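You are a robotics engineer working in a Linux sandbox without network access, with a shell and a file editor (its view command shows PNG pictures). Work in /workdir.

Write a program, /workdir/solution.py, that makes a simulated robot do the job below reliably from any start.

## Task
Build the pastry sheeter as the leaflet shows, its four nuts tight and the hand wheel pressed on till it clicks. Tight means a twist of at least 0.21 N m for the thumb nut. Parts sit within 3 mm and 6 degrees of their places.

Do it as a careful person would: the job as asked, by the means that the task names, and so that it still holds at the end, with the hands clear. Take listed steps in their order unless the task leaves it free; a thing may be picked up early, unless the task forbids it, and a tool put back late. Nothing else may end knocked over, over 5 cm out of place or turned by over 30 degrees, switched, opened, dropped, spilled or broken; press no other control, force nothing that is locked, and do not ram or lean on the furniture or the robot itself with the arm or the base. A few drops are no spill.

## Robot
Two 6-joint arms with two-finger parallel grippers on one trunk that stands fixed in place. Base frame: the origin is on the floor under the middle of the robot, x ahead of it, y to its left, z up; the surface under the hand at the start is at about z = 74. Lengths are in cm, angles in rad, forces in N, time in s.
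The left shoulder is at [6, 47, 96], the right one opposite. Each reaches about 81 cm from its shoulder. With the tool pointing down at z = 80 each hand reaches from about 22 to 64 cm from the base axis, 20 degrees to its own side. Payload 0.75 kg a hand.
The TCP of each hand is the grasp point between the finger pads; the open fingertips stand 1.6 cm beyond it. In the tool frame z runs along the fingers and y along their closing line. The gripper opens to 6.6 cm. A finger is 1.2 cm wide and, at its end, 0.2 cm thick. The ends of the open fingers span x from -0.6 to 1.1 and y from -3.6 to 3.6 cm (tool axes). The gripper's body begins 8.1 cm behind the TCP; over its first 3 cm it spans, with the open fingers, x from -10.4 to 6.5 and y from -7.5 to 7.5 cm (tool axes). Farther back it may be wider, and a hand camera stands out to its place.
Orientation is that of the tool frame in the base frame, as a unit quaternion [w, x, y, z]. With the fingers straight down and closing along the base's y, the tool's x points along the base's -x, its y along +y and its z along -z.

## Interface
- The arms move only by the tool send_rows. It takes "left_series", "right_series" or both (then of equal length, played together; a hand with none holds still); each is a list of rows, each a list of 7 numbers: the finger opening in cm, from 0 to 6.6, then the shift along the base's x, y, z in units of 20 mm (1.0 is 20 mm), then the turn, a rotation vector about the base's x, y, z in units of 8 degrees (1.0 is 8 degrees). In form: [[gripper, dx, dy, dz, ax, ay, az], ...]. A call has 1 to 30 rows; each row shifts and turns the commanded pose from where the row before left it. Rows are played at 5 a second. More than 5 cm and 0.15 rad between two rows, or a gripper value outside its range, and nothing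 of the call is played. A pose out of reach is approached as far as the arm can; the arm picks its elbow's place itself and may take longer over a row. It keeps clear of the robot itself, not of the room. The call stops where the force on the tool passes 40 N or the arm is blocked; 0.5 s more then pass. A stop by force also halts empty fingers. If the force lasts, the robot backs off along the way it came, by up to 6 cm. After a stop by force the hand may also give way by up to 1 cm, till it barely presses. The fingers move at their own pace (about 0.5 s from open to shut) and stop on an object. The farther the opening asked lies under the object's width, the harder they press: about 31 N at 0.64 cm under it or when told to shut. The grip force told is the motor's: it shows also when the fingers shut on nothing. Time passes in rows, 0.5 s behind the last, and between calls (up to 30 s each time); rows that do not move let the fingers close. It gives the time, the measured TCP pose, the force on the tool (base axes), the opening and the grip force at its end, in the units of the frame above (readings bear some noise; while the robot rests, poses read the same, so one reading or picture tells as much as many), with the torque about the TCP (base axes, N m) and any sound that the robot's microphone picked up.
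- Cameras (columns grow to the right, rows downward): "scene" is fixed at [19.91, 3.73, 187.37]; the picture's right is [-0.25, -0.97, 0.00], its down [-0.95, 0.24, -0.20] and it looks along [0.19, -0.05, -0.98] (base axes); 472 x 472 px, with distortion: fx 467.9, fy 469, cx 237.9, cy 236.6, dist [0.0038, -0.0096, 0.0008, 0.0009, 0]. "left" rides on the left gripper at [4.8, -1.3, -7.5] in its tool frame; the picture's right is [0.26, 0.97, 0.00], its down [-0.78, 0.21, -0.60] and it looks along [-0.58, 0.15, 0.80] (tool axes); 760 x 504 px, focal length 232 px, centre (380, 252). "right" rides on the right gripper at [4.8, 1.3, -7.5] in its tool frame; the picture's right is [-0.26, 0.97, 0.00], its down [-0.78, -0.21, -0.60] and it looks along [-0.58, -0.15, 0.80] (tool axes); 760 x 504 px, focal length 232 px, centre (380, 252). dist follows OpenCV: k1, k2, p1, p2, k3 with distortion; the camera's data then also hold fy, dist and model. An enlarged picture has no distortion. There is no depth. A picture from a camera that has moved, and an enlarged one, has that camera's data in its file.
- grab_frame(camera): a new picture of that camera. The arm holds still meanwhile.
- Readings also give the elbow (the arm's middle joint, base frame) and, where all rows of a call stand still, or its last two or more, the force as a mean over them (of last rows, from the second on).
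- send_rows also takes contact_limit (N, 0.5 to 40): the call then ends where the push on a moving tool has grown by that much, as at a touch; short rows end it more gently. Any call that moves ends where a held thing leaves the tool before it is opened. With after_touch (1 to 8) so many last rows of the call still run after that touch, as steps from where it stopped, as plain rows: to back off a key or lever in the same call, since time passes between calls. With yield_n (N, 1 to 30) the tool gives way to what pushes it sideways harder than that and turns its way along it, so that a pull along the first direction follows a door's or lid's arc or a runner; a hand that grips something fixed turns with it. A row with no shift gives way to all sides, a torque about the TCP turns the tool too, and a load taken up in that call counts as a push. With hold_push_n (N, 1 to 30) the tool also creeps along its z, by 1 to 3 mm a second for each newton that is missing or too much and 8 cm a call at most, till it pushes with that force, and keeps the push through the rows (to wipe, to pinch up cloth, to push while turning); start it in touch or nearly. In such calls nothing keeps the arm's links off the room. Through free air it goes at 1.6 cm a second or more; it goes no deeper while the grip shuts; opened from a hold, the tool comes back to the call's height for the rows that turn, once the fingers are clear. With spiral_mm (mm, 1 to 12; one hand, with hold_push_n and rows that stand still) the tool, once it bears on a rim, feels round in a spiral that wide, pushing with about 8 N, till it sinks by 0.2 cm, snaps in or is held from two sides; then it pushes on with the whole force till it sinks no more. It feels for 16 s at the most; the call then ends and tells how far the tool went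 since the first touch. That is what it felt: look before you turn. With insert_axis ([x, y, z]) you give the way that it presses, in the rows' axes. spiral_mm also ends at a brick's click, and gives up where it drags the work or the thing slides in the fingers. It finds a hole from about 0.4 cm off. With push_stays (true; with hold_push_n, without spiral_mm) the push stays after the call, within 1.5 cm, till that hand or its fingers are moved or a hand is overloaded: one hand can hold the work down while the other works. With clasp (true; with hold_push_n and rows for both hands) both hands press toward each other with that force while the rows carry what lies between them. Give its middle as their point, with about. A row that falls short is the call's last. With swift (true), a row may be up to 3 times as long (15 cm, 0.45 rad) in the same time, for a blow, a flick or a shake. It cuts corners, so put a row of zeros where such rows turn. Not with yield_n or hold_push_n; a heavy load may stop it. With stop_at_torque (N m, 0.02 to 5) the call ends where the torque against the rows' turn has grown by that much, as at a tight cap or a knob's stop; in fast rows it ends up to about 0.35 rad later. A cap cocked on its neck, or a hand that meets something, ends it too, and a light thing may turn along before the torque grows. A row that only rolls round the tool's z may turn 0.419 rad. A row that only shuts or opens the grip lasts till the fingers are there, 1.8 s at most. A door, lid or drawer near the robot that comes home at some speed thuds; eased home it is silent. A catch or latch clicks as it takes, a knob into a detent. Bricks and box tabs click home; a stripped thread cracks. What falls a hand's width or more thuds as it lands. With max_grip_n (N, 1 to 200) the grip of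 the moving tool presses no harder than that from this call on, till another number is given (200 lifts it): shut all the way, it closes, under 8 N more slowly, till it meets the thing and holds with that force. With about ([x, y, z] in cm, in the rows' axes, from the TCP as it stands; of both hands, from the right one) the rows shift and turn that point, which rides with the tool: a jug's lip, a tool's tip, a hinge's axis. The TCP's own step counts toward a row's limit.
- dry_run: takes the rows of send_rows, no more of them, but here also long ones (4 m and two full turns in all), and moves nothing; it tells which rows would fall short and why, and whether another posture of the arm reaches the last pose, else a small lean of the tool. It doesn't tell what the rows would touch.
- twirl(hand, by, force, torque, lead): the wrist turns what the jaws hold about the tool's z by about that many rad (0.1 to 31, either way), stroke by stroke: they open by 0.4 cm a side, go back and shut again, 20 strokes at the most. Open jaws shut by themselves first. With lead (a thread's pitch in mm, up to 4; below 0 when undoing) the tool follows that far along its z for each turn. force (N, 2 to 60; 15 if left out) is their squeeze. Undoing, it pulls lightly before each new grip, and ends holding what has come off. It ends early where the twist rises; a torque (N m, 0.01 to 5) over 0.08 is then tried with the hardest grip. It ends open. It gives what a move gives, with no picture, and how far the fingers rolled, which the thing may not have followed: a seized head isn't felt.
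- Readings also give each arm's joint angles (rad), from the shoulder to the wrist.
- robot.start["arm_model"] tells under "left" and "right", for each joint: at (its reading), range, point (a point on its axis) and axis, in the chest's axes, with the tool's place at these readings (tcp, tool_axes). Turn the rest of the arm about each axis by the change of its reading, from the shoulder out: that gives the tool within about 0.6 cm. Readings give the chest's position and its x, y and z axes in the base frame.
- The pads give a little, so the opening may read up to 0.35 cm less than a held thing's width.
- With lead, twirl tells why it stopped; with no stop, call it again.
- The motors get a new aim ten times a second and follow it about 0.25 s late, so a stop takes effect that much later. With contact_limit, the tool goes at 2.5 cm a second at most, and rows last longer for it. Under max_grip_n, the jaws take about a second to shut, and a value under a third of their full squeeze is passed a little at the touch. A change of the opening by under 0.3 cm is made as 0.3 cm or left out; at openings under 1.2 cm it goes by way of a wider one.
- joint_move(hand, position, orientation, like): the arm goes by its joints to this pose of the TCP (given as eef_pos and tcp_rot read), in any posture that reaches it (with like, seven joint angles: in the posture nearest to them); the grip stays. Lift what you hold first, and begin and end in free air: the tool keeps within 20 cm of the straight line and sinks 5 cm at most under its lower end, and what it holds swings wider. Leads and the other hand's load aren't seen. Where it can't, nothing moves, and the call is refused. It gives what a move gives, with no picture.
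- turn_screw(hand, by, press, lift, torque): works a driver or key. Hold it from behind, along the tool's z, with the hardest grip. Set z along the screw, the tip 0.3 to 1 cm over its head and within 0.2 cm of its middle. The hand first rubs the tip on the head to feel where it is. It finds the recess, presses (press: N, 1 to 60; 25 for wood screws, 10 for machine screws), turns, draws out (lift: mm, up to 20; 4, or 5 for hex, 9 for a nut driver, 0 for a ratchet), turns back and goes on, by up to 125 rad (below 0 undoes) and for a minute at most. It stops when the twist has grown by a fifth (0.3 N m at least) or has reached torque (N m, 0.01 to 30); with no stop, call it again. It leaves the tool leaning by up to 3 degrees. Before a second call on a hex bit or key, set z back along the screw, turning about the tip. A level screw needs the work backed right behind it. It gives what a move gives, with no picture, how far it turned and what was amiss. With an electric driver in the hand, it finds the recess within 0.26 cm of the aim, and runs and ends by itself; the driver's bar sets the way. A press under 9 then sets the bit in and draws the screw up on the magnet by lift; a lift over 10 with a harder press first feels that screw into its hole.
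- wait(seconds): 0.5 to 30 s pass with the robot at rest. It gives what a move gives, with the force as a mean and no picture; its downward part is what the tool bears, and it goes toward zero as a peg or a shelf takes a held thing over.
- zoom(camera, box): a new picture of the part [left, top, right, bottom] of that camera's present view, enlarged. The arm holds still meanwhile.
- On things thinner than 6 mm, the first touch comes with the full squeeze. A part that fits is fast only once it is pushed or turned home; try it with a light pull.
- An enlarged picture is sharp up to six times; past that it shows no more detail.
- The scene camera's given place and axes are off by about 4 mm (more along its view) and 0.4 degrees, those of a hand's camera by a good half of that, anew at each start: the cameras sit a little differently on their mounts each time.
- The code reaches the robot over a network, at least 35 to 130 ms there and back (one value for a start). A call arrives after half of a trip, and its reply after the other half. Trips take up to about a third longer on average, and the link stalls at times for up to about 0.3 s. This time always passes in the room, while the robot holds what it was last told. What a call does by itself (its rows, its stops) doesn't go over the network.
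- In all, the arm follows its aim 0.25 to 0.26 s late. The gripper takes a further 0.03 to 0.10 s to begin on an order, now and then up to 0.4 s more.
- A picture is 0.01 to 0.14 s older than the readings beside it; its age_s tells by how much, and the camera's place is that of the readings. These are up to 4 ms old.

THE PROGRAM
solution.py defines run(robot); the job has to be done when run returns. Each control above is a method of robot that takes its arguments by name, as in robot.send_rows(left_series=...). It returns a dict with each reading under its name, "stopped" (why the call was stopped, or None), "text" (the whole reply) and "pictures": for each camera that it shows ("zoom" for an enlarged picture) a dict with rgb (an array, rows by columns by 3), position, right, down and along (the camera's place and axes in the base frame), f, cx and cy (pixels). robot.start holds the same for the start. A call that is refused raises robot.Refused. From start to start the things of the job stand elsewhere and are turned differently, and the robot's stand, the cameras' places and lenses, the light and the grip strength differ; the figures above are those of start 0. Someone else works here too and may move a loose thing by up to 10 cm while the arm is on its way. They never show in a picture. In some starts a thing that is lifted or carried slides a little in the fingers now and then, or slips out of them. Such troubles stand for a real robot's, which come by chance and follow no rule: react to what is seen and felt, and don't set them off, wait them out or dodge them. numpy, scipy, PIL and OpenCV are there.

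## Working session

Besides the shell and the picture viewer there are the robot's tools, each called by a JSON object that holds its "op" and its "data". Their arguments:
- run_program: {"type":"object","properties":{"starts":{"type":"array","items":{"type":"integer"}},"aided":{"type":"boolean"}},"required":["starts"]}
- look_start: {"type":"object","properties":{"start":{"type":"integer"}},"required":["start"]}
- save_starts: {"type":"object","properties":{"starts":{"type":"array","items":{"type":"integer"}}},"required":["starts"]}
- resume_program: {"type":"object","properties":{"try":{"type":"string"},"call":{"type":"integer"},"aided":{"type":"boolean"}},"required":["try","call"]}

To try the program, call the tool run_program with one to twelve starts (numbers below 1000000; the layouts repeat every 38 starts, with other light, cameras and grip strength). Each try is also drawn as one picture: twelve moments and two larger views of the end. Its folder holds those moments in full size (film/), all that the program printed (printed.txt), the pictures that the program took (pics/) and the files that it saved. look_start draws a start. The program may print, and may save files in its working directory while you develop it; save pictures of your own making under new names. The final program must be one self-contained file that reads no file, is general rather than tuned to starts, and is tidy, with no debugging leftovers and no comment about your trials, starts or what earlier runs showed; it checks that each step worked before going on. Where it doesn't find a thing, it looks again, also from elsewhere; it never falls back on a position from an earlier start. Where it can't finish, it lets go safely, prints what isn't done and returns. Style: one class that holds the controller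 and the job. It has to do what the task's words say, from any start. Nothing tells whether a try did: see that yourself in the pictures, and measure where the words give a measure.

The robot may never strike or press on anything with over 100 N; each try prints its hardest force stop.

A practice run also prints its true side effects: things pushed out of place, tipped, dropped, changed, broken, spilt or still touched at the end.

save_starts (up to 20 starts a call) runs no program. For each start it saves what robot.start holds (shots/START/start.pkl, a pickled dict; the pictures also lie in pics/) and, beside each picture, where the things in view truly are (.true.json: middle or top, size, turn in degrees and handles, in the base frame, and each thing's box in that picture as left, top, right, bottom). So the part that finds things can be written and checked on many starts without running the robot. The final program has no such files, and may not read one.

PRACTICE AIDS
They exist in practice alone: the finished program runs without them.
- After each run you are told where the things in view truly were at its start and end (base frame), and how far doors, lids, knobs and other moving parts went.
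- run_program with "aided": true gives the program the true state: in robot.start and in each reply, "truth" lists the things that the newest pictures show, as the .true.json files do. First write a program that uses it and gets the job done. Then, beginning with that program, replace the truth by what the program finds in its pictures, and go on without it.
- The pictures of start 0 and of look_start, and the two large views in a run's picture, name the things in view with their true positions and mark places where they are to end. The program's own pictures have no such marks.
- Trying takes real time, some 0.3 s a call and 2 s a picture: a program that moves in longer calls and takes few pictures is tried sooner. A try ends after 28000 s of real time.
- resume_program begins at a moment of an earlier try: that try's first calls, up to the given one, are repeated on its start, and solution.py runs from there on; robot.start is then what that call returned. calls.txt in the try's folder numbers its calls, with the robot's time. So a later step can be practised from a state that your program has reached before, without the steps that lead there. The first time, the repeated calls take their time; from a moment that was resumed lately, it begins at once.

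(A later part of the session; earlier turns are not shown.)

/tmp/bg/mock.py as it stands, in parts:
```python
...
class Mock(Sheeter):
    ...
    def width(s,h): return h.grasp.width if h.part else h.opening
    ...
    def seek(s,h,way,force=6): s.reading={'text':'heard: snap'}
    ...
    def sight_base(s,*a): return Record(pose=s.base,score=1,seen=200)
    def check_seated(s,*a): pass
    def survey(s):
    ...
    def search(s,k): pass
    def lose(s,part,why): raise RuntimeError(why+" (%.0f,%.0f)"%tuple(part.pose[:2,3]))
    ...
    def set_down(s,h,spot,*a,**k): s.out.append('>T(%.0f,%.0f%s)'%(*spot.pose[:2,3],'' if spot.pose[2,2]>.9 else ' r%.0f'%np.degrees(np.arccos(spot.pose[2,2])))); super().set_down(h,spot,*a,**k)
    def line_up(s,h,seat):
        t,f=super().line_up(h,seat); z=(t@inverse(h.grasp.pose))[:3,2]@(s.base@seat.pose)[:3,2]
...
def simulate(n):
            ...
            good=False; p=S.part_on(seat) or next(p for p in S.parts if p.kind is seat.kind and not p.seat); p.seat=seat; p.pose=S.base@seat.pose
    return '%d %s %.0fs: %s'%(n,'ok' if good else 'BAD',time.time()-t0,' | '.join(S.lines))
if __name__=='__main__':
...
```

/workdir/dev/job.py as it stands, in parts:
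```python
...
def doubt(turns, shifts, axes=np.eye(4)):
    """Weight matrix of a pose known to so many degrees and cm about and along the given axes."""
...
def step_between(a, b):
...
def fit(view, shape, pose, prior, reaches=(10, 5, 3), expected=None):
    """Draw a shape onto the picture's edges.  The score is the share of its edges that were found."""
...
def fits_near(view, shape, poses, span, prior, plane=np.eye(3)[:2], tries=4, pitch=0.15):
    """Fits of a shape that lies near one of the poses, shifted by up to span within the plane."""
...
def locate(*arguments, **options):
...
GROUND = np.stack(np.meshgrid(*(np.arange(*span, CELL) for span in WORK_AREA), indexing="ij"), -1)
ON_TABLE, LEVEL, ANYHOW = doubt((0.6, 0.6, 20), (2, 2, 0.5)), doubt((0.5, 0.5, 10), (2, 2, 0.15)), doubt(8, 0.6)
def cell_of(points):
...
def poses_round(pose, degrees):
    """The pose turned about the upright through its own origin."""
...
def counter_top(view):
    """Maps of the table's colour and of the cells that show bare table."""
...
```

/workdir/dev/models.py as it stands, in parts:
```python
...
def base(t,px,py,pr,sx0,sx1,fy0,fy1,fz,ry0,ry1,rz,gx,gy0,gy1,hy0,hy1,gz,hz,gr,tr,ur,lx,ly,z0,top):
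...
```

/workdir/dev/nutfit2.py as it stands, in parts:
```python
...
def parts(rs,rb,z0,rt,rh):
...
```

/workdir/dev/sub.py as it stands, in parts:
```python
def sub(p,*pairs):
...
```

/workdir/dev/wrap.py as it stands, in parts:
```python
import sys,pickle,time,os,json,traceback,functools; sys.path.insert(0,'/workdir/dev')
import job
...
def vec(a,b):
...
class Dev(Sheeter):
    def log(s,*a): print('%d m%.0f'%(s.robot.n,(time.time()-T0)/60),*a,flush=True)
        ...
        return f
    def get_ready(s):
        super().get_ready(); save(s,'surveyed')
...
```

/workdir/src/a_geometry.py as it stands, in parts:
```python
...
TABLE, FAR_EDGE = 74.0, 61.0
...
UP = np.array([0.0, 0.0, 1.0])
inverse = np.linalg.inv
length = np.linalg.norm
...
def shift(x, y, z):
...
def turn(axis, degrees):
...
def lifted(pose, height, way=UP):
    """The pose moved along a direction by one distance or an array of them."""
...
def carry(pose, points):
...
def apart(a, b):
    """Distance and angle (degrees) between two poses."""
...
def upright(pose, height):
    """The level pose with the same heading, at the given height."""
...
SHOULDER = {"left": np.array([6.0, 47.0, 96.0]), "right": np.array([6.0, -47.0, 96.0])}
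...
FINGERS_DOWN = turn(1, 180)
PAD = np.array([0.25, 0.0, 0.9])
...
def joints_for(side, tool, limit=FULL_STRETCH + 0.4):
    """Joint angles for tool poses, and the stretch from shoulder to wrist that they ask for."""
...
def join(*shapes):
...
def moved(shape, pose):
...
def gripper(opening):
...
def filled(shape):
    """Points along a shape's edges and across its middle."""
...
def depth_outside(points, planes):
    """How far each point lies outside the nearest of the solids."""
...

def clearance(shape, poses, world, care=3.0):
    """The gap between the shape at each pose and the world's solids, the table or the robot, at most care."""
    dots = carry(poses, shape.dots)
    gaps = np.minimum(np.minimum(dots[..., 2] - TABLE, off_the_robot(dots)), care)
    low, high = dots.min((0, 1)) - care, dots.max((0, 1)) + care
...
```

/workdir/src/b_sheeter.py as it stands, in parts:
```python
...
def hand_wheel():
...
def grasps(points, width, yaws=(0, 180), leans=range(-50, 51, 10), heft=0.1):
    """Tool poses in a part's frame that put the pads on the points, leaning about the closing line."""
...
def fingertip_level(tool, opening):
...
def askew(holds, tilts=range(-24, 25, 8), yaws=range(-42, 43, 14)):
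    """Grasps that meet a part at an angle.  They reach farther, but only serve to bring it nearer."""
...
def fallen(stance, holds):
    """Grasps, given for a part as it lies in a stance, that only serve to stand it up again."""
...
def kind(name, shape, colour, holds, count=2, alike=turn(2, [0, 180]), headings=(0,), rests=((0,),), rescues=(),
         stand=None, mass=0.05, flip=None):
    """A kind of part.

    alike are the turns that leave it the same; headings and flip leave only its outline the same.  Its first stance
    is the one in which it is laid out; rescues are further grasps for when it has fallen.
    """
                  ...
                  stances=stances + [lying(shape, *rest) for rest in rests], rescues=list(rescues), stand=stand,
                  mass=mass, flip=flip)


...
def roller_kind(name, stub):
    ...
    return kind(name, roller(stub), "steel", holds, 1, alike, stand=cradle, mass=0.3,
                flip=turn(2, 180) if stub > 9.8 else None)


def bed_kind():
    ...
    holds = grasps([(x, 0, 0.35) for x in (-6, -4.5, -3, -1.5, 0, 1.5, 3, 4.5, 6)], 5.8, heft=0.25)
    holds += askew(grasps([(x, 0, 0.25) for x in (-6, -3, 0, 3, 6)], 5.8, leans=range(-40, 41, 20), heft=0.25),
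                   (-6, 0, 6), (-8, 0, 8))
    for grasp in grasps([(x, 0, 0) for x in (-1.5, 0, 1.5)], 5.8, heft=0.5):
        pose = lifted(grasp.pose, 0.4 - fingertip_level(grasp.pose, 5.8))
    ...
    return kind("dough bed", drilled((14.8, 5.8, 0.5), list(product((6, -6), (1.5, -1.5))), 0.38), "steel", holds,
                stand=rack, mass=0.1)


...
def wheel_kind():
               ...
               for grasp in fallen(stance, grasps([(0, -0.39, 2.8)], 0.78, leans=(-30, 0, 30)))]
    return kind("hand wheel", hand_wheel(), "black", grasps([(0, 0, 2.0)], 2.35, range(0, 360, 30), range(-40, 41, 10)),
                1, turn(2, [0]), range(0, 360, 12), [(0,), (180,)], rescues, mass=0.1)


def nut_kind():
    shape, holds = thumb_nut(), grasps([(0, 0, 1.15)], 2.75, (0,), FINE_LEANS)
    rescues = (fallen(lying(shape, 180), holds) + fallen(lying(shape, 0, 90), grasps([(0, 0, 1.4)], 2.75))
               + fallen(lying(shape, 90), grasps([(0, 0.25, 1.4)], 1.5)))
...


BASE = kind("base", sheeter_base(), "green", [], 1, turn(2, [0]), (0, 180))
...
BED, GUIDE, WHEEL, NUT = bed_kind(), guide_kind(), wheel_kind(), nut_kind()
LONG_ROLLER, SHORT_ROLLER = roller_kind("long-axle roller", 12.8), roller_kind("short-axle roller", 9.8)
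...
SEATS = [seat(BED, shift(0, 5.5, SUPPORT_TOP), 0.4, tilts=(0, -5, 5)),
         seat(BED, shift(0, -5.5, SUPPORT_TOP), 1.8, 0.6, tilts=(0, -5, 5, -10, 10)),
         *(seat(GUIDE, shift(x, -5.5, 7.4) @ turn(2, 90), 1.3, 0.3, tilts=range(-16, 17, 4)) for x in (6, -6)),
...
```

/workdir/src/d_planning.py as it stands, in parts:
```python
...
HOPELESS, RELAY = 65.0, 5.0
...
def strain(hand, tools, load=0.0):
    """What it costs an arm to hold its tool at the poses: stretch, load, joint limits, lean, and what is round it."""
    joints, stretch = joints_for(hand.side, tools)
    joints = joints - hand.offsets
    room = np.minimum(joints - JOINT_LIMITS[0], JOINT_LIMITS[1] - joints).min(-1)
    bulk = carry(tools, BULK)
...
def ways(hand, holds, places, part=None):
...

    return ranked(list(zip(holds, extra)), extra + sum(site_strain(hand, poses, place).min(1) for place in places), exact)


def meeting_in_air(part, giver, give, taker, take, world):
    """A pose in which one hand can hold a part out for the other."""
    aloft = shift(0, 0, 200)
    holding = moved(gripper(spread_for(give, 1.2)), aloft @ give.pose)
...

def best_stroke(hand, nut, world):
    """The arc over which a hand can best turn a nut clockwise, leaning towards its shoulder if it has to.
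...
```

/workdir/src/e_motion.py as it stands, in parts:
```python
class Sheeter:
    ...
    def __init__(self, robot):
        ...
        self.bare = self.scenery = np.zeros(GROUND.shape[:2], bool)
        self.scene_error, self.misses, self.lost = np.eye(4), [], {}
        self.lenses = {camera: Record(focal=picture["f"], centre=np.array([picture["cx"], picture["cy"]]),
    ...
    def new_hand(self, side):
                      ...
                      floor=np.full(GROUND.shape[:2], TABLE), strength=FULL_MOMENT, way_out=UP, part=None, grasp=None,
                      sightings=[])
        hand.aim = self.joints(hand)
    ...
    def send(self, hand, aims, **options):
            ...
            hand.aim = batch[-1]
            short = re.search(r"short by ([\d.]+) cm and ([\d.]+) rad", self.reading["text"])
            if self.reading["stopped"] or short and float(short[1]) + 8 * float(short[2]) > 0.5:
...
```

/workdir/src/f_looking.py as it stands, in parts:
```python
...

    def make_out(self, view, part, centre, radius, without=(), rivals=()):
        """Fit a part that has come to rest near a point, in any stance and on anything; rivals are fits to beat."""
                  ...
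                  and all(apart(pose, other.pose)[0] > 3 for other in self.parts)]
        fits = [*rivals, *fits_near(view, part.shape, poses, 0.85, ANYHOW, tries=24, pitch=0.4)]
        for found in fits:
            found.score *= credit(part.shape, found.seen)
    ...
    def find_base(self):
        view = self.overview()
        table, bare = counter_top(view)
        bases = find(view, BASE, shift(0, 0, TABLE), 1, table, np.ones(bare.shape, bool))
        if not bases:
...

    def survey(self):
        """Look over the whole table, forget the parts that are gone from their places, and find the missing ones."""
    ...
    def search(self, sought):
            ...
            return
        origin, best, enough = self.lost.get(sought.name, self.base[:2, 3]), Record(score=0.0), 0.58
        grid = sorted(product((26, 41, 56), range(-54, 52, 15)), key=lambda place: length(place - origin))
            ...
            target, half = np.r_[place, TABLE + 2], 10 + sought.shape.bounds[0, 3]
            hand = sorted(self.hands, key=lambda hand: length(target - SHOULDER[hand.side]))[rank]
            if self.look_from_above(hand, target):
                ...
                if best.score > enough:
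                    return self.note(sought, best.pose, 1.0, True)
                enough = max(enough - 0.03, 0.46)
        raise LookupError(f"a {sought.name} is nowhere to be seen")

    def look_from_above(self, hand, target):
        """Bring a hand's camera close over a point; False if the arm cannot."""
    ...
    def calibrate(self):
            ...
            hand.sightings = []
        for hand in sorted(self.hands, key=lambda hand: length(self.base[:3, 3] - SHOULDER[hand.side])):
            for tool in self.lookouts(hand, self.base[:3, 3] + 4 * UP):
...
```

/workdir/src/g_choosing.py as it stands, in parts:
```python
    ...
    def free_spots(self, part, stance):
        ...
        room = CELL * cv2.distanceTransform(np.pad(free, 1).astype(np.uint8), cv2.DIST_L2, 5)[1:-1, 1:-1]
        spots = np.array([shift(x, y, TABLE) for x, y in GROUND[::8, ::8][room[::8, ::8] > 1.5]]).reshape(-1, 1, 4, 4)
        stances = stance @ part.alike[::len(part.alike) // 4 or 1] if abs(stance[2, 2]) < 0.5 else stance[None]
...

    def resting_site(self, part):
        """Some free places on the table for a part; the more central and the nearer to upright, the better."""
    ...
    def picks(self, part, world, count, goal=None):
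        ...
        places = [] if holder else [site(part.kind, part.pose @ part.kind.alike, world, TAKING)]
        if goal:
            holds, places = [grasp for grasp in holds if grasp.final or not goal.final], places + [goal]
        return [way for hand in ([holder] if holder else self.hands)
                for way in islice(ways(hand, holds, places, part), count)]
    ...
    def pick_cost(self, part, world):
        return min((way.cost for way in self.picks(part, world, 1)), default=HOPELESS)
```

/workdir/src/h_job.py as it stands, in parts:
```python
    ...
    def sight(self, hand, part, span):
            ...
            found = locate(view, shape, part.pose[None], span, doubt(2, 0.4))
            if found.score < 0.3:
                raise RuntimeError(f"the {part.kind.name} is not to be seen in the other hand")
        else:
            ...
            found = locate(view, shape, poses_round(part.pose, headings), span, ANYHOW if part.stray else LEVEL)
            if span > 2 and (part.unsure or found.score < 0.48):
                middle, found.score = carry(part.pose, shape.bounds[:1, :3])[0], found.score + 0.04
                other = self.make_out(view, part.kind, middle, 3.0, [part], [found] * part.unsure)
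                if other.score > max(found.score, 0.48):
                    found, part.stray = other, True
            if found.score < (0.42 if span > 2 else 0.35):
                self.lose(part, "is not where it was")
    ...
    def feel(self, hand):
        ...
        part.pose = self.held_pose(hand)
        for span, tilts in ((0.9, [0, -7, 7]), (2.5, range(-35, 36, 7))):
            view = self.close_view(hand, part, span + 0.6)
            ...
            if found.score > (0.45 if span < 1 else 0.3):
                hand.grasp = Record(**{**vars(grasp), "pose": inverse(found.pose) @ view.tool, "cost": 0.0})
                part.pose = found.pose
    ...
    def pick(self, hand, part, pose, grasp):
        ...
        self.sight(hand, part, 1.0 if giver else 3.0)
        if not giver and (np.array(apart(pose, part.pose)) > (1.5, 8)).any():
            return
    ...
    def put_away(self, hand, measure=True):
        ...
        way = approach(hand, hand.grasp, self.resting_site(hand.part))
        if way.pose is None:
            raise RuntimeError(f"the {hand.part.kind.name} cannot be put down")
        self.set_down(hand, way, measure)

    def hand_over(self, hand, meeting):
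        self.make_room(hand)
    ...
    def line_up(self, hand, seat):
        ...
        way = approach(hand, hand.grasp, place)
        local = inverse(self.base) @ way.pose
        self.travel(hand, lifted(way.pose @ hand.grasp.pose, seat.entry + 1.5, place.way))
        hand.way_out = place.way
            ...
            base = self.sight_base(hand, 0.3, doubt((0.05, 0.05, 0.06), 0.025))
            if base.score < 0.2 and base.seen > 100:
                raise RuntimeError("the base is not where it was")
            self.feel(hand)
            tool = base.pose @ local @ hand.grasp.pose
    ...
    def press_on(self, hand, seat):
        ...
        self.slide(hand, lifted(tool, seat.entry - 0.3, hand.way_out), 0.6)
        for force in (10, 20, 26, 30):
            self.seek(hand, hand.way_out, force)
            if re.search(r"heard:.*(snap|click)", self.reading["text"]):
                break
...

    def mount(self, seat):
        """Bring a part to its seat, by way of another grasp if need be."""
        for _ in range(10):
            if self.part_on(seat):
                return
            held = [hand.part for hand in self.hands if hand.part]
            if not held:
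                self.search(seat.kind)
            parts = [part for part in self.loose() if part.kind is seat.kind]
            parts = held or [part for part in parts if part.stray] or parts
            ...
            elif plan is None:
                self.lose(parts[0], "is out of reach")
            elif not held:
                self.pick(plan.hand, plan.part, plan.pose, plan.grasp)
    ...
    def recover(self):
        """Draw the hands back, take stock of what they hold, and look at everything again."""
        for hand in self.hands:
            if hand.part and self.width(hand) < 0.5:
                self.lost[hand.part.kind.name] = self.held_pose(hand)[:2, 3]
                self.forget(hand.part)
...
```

```bash
cd /workdir/dev && cat > /tmp/e.py <<'E'
import sys; sys.path.insert(0,'/workdir/dev')
from sub import sub
sub('b_sheeter.py',
(('    holds += askew(grasps([(x, 0, 0.25)','    for grasp in grasps([(x, 0, 0) for'),''),
('stand=None, mass=0.05, flip=None):','stand=None, mass=0.05, flip=None, sure=0.44):'),
('''is the one in which it is laid out; rescues are further grasps for when it has fallen.''','''is the one in which it is laid out; rescues are further grasps for when it has fallen.  A close fit is trusted
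    from the score sure on.'''),
('mass=mass, flip=flip)','mass=mass, flip=flip, sure=sure)'),
('stand=rack, mass=0.1)','stand=rack, mass=0.1, sure=0.52)'),
('flip=turn(2, 180) if stub > 9.8 else None)','flip=turn(2, 180) if stub > 9.8 else None, sure=0.4)'),
(('    return kind("hand wheel"','\n\ndef nut_kind'),'''    holds = grasps([(0, 0, 2.0)], 2.35, range(0, 360, 15))
    holds += askew(grasps([(0, 0, 2.1)], 2.35, range(0, 360, 30)), (-20, -10, 10, 20), (0,))
    return kind("hand wheel", hand_wheel(), "black", holds, 1, turn(2, [0]), range(0, 360, 12), [(0,), (180,)], rescues,
                mass=0.1, sure=0.36)
'''))
sub('d_planning.py',
('''    joints, stretch = joints_for(hand.side, tools)
    joints = joints - hand.offsets
''','''    if tools.size > 200_000 and len(tools) > 1:
        return np.concatenate([strain(hand, half, load) for half in np.array_split(tools, 2)])
    joints, stretch = joints_for(hand.side, tools)
    joints = joints - hand.offsets
'''),
(('    return ranked(list(zip(holds, extra))','\n\ndef meeting_in_air'),'''    rough = extra.copy()
    for place in places:
        hopeful = np.flatnonzero(rough < HOPELESS)
        for some in np.array_split(hopeful, 1 + len(hopeful) * len(place.poses) // 50_000):
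            rough[some] += site_strain(hand, poses[some], place).min(1)
    return ranked(list(zip(holds, extra)), rough, exact)
'''),
('def best_stroke','''def best_push(hand, part, way, distance, world):
    """The best pose from which a hand's shut fingertips can push a part along the table, and how far they go."""
    body = moved(part.kind.shape, part.pose)
    middle, (bottom, top) = body.bounds[0, :3], np.percentile(body.dots[:, 2], (0, 100))
    level = max(bottom - 0.2, TABLE + min(0.4, (top - TABLE) / 4))
    backs = np.arange(0, 12, 0.2)
    edge = backs[depth_outside(middle - np.outer(backs, way), body.planes) < 0.1].max()
    headings = turn(2, np.arange(0, 360, 30))
    leans = (headings[:, None, None] @ turn(1, [10, 20, 30, 38, 46])[:, None] @ headings @ FINGERS_DOWN).reshape(-1, 4, 4)
    tools = shift(*middle[:2], 0) @ leans @ shift(-0.25, 0, -1.6)
    tools[:, 2, 3] += [level - fingertip_level(tool, 0.0) for tool in tools]
    leads = np.repeat([1.2, 2.2, 3.4], len(tools))
    tools = np.concatenate([lifted(tools, -edge - lead, way) for lead in np.unique(leads)])
    costs = np.maximum(strain(hand, lifted(tools, 3.0)), strain(hand, lifted(tools, distance + 1, way)))
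    costs += strain(hand, tools) / 2 + leads + 40 * (hand.floor[cell_of(carry(tools, PAD[None])[:, 0])] - TABLE)

    def exact(tool, lead, cost):
        gaps = clearance(gripper(0.0), lifted(tool, np.arange(0, lead + 0.5, 0.25), way) + 9 * np.eye(4, k=1) * UP[[0, 0, 0, 2]],
                         moved(body, shift(0, 0, 9)))
        reach = 0.25 * np.argmax(gaps < 0.1) + distance
        path = np.r_[lifted(tool, [1.5, 3.0]), lifted(tool, np.linspace(0, reach, 6), way)]
        gap = min(gaps[0], clearance(gripper(0.0), lifted(path, 9.0), moved(world, shift(0, 0, 9)), 1.3).min())
        return Record(cost=cost + 2 * crowding(gap), hand=hand, tool=tool, way=way, reach=reach, distance=distance)

    some = np.argsort(costs)[:400]
    return cheapest(list(zip(tools[some], leads[some], costs[some])), costs[some], exact, 5)


def best_stroke'''))
sub('d_planning.py',
('''        gaps = clearance(gripper(0.0), lifted(tool, np.arange(0, lead + 0.5, 0.25), way) + 9 * np.eye(4, k=1) * UP[[0, 0, 0, 2]],
                         moved(body, shift(0, 0, 9)))
''','''        gaps = clearance(gripper(0.0), lifted(tool, np.arange(0, lead + 0.5, 0.25), way), body, 1.0, floor=0)
'''),
('''clearance(gripper(0.0), lifted(path, 9.0), moved(world, shift(0, 0, 9)), 1.3).min())''','''clearance(gripper(0.0), path, world, 1.0, floor=0).min()) if gaps[0] > 0.2 else 0'''))
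sub('a_geometry.py',('def clearance(shape, poses, world, care=3.0):','def clearance(shape, poses, world, care=3.0, floor=TABLE):'),
('np.minimum(dots[..., 2] - TABLE, off','np.minimum(dots[..., 2] - floor, off'))
sub('e_motion.py',
('''                      sightings=[])''','''                      sightings=[], stops=0)'''),
('''self.scene_error, self.misses, self.lost = np.eye(4), [], {}''','''self.scene_error, self.misses, self.lost, self.knocked = np.eye(4), [], {}, False'''),
('''            short = re.search(''','''            hand.stops = hand.stops + 1 if re.search("force|blocked", self.reading["stopped"] or "") else 0
            self.knocked |= hand.stops > 0
            short = re.search('''))
sub('f_looking.py',
('''        fits = [*rivals, *fits_near(view, part.shape, poses, 0.85, ANYHOW, tries=24, pitch=0.4)]
''','''        fits = [*rivals, *fits_near(view, part.shape, poses, 0.85, ANYHOW, tries=24, pitch=0.4),
                *(self.fit_on(view, seat) for seat in self.open_seats(part))]
'''),
('''    def make_out(self''','''    def open_seats(self, part):
        return [seat for seat in SEATS if seat.kind is part and part is not WHEEL and not self.part_on(seat)]

    def fit_on(self, view, seat):
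        """Fit a part where it belongs; being there counts in its favour."""
        found = fit(view, seat.kind.shape, self.base @ seat.pose, doubt(0.7, 0.07), (7, 4, 3))
        found.score += 0.08 * self.is_on(seat, found.pose) * (found.score > seat.kind.sure)
        return found

    def is_on(self, seat, pose, play=0.25, height=0.25, degrees=4.0):
        step = min((step_between(self.base @ seat.pose, other) for other in pose @ seat.kind.alike), key=length)
        turned = length(step[:2] if seat.kind is NUT else step[:3]) if len(seat.kind.alike) < 30 else 0
        return length(step[3:5]) < play and -0.3 < step[5] < height and np.degrees(turned) < degrees

    def make_out(self'''),
('''Record(score=0.0), 0.58''','''Record(score=0.0), sought.sure + 0.15'''),
('''enough = max(enough - 0.03, 0.46)''','''enough = max(enough - 0.03, sought.sure + 0.07)'''),
('''        view = self.overview()
        table, _ = counter_top(view)
        for part in [part''','''        if self.knocked:
            self.find_machine()
        view = self.overview()
        table, _ = counter_top(view)
        for part in [part'''),
('''    def survey(self):''','''    def find_machine(self):
        """Look whether a knock has shifted the machine, first from afar and then from close by."""
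        shape = join(BASE.shape, *(moved(part.kind.shape, part.seat.pose) for part in self.parts if part.seat))
        self.shift_machine(locate(self.overview(), shape, poses_round(self.base, range(-36, 37, 4)), 7.0, LEVEL), 0.8)
        for hand in sorted(self.hands, key=lambda hand: length(self.base[:3, 3] - SHOULDER[hand.side]))[:1]:
            self.look_from_above(hand, self.base[:3, 3] + 4 * UP)
            self.shift_machine(self.sight_base(hand, 1.5, LEVEL), 0.15)
        self.knocked = False

    def shift_machine(self, found, least_shift):
        pose = upright(found.pose, TABLE)
        if found.score > 0.35 and np.dot(apart(pose, self.base), (1, 0.15)) > least_shift:
            for part in self.parts:
                part.pose = pose @ inverse(self.base) @ part.pose if part.seat else part.pose
            self.base = pose

    def survey(self):'''))
sub('f_looking.py',
('''        for hand in sorted(self.hands, key=lambda hand: length(self.base[:3, 3] - SHOULDER[hand.side]))[:1]:
            self.look_from_above(hand, self.base[:3, 3] + 4 * UP)
            self.shift_machine(self.sight_base(hand, 1.5, LEVEL), 0.15)
''','''        hand = self.hands_near(self.base[:3, 3])[0]
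        self.look_from_above(hand, self.base[:3, 3] + 4 * UP)
        self.shift_machine(self.sight_base(hand, 1.5, LEVEL), 0.2)
'''),
('sorted(self.hands, key=lambda hand: length(self.base[:3, 3] - SHOULDER[hand.side]))','self.hands_near(self.base[:3, 3])'),
('sorted(self.hands, key=lambda hand: length(target - SHOULDER[hand.side]))','self.hands_near(target)'),
('''    def look_from_above(''','''    def hands_near(self, point):
        return sorted(self.hands, key=lambda hand: length(point - SHOULDER[hand.side]))

    def look_from_above('''),
(('''    def is_on(self''','''    def make_out(self'''),'''    def is_on(self, seat, pose, play=0.3, height=0.25):
        """Whether a part in a pose lies on its seat: both its ends within the play, and level."""
        local, reach = inverse(self.base @ seat.pose) @ pose, seat.kind.shape.corners[:16, 0].max()
        aside = length(local[:2, 3]) + reach * abs(local[1, 0]) * (seat.kind is not NUT) / 2
        rolls = seat.kind is LONG_ROLLER or seat.kind is SHORT_ROLLER
        level = abs(local[2, 0]) < 0.04 if rolls else local[2, 2] > np.cos(np.radians(5))
        return aside < play and -0.3 < local[2, 3] < height and level and (seat.kind is not LONG_ROLLER or local[0, 0] > 0)

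'''))
sub('g_choosing.py',
(('''        spots = np.array([shift(x, y, TABLE) for''','''    def resting_site'''),'''        spots = np.array([shift(x, y, TABLE) for x, y in GROUND[::8, ::8][room[::8, ::8] > 1.5]]).reshape(-1, 4, 4)
        stances = stance @ part.alike[::len(part.alike) // 4 or 1] if abs(stance[2, 2]) < 0.5 else [stance]
        groups = (spots @ turn(2, heading) @ rest for rest, heading in product(stances, range(0, 360, 30)))
        return np.concatenate([poses[room[cell_of(carry(poses, filled(part.shape)))].min(1) > 0.7] for poses in groups])

'''),
('''        if goal:
            holds, places = [grasp for grasp in holds if grasp.final or not goal.final], places + [goal]
''','''        on_pins = not holder and any(self.is_on(seat, part.pose, 0.8, seat.entry) for seat in self.open_seats(part.kind))
        if on_pins or goal and goal.final:
            holds = [grasp for grasp in holds if grasp.final]
        places += [goal] if goal else []
'''),
('''default=HOPELESS)
''','''default=HOPELESS)

    def plan_nudge(self, part):
        """The best push that takes a part to a place where it can be gripped."""
        world = self.world(without=[part])

        def pushes(way, distance):
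            path = lifted(part.pose, np.arange(1, distance + 0.5), way)
            if (clearance(part.kind.shape, lifted(path, 0.4), world).min() > 0.1
                    and not self.scenery[cell_of(carry(path[-1], part.kind.shape.dots))].any()):
                push = least(best_push(hand, part, way, distance, world) for hand in self.hands)
                if push:
                    push.cost += self.pick_cost(Record(**{**vars(part), "pose": path[-1]}), world)
                    return push if push.cost < HOPELESS else None

        options = (least(pushes(way, distance) for way in turn(2, np.arange(0, 360, 30))[:, :3, 0])
                   for distance in (4, 8, 12))
        return next(filter(None, options), None)
'''))
sub('h_job.py',
('''            if found.score < 0.3:
                raise RuntimeError(f"the {part.kind.name} is not to be seen in the other hand")''','''            if found.score < part.kind.sure - 0.08:
                raise RuntimeError(f"the {part.kind.name} is not to be seen in the other hand")'''),
('''(part.unsure or found.score < 0.48):''','''(part.unsure or found.score < part.kind.sure + 0.05):'''),
('''                if other.score > max(found.score, 0.48):''','''                if other.score > max(found.score, part.kind.sure + 0.05):'''),
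('''            if found.score < (0.42 if span > 2 else 0.35):''','''            if found.score < part.kind.sure - (0 if span > 2 else 0.06):'''),
(('''        for span, tilts in ((0.9''','''                hand.grasp = Record(**{**vars(grasp), "pose": inverse(found'''),'''        holds = inverse(np.array([grasp.pose] + [grasp.square] * (grasp.square is not None)))
        for span, tilts, margin in ((0.9, [0, -7, 7], 0.04), (2.5, range(-35, 36, 7), 0), (2.5, range(-98, 99, 7), -0.06)):
            poses = self.tool(hand) @ shift(*PAD) @ turn(1, tilts)[:, None] @ shift(*-PAD) @ holds
            corners = carry(poses, part.kind.shape.corners).reshape(-1, 3)
            view = self.aimed_at(self.hand_view(hand, corners, span + 0.3), part)
            prior = doubt((0.8, 6, 0.8), (0.6, 0.1, 0.6), view.tool) if grasp.square is None else doubt(10, 0.6)
            found = locate(view, part.kind.shape, poses.reshape(-1, 4, 4), span, prior, view.tool[:3, ::2].T)
            if found.score > part.kind.sure + margin:
'''),
('''        if not giver and (np.array(apart(pose, part.pose)) > (1.5, 8)).any():''','''        if not giver and (self.claim_seat(part) or (np.array(apart(pose, part.pose)) > (1.5, 8)).any()):'''),
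('''    def hand_over(self''','''    def nudge(self, part):
        """Push a part that cannot be gripped where it lies with the fingertips."""
        push = self.plan_nudge(part)
        if push is None:
            self.lose(part, "is out of reach")
        hand = push.hand
        self.make_room(hand)
        self.set_jaws(hand, 0.0)
        self.travel(hand, lifted(push.tool, 3.0))
        self.settle(hand, lifted(push.tool, 2.0), 0.2)
        self.slide(hand, lifted(push.tool, 0.5))
        self.settle(hand, push.tool, 0.1)
        self.slide(hand, lifted(push.tool, push.reach, push.way), 0.5)
        part.pose, part.relays = lifted(part.pose, push.distance, push.way), part.relays + 1
        part.stray, part.unsure, part.doubt = True, True, 3.0
        self.slide(hand, lifted(self.tool(hand), 4.0, UP - 0.15 * push.way))

    def hand_over(self'''),
('''            if base.score < 0.2 and base.seen > 100:
''','''            if base.score < 0.2 and base.seen > 100:
                self.knocked = True
'''),
('''        local = inverse(self.base) @ way.pose
''','''        if way.pose is None:
            raise RuntimeError(f"the {seat.kind.name} cannot be brought to its seat")
        local = inverse(self.base) @ way.pose
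'''),
('''        for force in (10, 20, 26, 30):
            self.seek(hand, hand.way_out, force)
''','''        for force in (10, 20, 26, 30, 30):
            self.seek(hand, hand.way_out, force if self.height_over(hand, tool) < seat.entry - 0.6 else min(force, 16))
'''),
(('''    def check_seated(''','''    def mount('''),'''    def claim_seat(self, part):
        """Count a loose part as mounted if it lies on a seat."""
        for seat in self.open_seats(part.kind):
            if self.is_on(seat, part.pose):
                part.pose, part.seat = self.base @ seat.pose, seat
        return part.seat

    def check_seated(self, hand, part):
        """A part that is not seen to lie on its seat counts as loose again, and is looked at once more."""
        seat = part.seat
        poses = lifted(part.pose, np.arange(0, seat.entry + 0.5, 0.5))
        view = self.aimed_at(self.hand_view(hand, carry(poses[[0, -1]], part.kind.shape.corners).reshape(-1, 3)), part)
        found = max(self.fit_on(view, seat), locate(view, part.kind.shape, poses, 0.3, doubt(3, 0.4)),
                    key=lambda found: found.score)
        if found.score < part.kind.sure:
            self.lose(part, "is not to be seen on its seat")
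        if not self.is_on(seat, found.pose, 0.4):
            part.pose, part.seat, part.stray, part.doubt = found.pose, None, True, 3.0 * (found.score < 0.65)

'''),
('''        for _ in range(10):
            if self.part_on(seat):
                return
            held = [hand.part for hand in self.hands if hand.part]
            if not held:
                self.search(seat.kind)
''','''        for _ in range(14):
            held = [hand.part for hand in self.hands if hand.part]
            if not (held or self.part_on(seat)):
                self.search(seat.kind)
            if self.part_on(seat):
                return
'''),
('''                self.lose(parts[0], "is out of reach")
''','''                self.nudge(parts[0])
'''),
('''            if hand.part and self.width(hand) < 0.5:
                self.lost''','''            if hand.part and (self.width(hand) < 0.5 or hand.stops > 2):
                self.lost'''),
('''"""Draw the hands back, take stock of what they hold, and look at everything again."""''','''"""Let go of what is stuck, draw the hands back, take stock of what they hold, and look at everything again."""'''))
sub('f_looking.py',('''                    return self.note(sought, best.pose, 1.0, True)
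''','''                    self.note(sought, best.pose, 1.0, True)
                    return self.claim_seat(self.parts[-1])
'''))
sub('/workdir/dev/mock.py',("    def line_up(","    def nudge(s,part):\n        a=part.pose[:2,3]; super().nudge(part); s.out.append('NUDGE(%.0f,%.0f)+(%.0f,%.0f)'%(*a,*(part.pose[:2,3]-a))); part.doubt=0.0; s.cost=max(s.cost,40)\n    def line_up("),
("return '%d %s %.0fs: %s'%(n,'ok' if good else 'BAD',time.time()-t0,","import resource; return '%d %s %.0fs %dM (%.0f,%.0f)%.0f: %s'%(n,'ok' if good else 'BAD',time.time()-t0,resource.getrusage(0).ru_maxrss//1024,*S.base[:2,3],np.degrees(np.arctan2(*S.base[1::-1,0])),"))
sub('/workdir/dev/wrap.py',("    def get_ready(s):","    def nudge(s,part):\n        a=part.pose[:2,3]; super().nudge(part); s.log('NUDGE',part.kind.name,a,part.pose[:2,3]-a)\n    def shift_machine(s,f,l):\n        s.log('MACHINE sc %.2f'%f.score,vec(s.base,f.pose)); super().shift_machine(f,l)\n    def get_ready(s):"))
sub('/workdir/dev/ev.sh',("Giving","NUDGE\\|MACHINE\\|Giving"))
E
python3 /tmp/e.py && ../mk.sh && export OMP_NUM_THREADS=1 OPENBLAS_NUM_THREADS=1 && time SHOW=23 timeout 570 python3 mock.py 4 116 20-37
```

```text
4 ok 40s 133M (50,-12)-176: 1dobe c40 NUDGE(61,9)+(-4,0) l+0.0/-40 >Ar+4.5/-20 tilt5
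116 ok 31s 122M (47,8)-90: ahead c29 l+0.0/+44*~ >T(49,46) | 17hawh c53 NUDGE(65,-13)+(-2,3) r+0.0/+50*
20 ok 21s 323M (42,2)-90: 8rebl c27 r+0.0/+0 >T(28,-10) l+0.0/+20
21 ok 28s 323M (40,-5)-85: 
22 BAD 29s 329M (50,1)-93: 0dobe c40 l-1.5/+30 >T(70,30) NUDGE(70,30)+(2,3) NUDGE(72,33)+(-3,-2) NUDGE(68,31)+(3,-2) FAIL is out of reach (72,29)
23 BAD 36s 328M (47,13)-7: 17hawh c40 r+0.0/+20 >T(27,-0) r+0.0/+0 >T(27,-0) r+0.0/+0 >T(27,-0) r+0.0/+0 FAIL the hand wheel does not get to its place 13s
24 ok 26s 329M (47,-4)-88: 3dogu c31 l+0.0/+46~ >T(47,36) l+0.0/-15
25 BAD 37s 328M (38,2)-94: 5blbl c25 l+1.6/+24~ >T(51,38) l+0.0/+10 | 17hawh c40 NUDGE(71,-19)+(2,-3) NUDGE(73,-23)+(0,4) NUDGE(73,-19)+(2,-3) FAIL is out of reach (75,-22)
26 ok 26s 330M (43,5)-88: 
27 ok 27s 330M (42,8)-90: 
28 ok 30s 328M (42,-8)-90: 
29 BAD 64s 330M (43,6)-1: 4blbl c15 r+0.0/+0 >T(31,-7) l+0.0/+35 30s | 17hawh c40 r+0.0/+20 >T(25,-7) r+0.0/-0 >T(25,-0) r+0.0/-0 >T(25,-0) r+0.0/-0 FAIL the hand wheel does not get to its place 16s
30 BAD 26s 328M (47,8)-90: 17hawh c0 FAIL is out of reach (63,-2)
31 ok 25s 328M (43,-1)-98: 
32 BAD 36s 330M (52,0)79: 1dobe c40 l+0.0/+30 >T(68,33) l-1.5/+20 >T(60,36) NUDGE(60,36)+(4,0) NUDGE(64,36)+(4,0) l+0.0/+20 FAIL the dough bed does not get to its place 13s | 2dogu c24 r+0.0/-0* >T(28,1) l-1.0/+40 tilt16 | 6loro c48 l+3.0/-10
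33 ok 33s 328M (43,8)96: 
34 ok 38s 328M (48,-13)-92: 1dobe c26 l-6.0/+30 >Ar-1.5/+20
35 ok 24s 330M (47,12)-90: 17hawh c30 l+0.0/+14~ >T(33,3) r+0.0/+40 d59.2
36 ok 26s 330M (45,-3)-88: 
37 ok 17s 329M (41,6)-96: 17hawh c43 r+0.0/+40*
real	6m22.929s
user	12m29.580s
sys	0m5.541s
```

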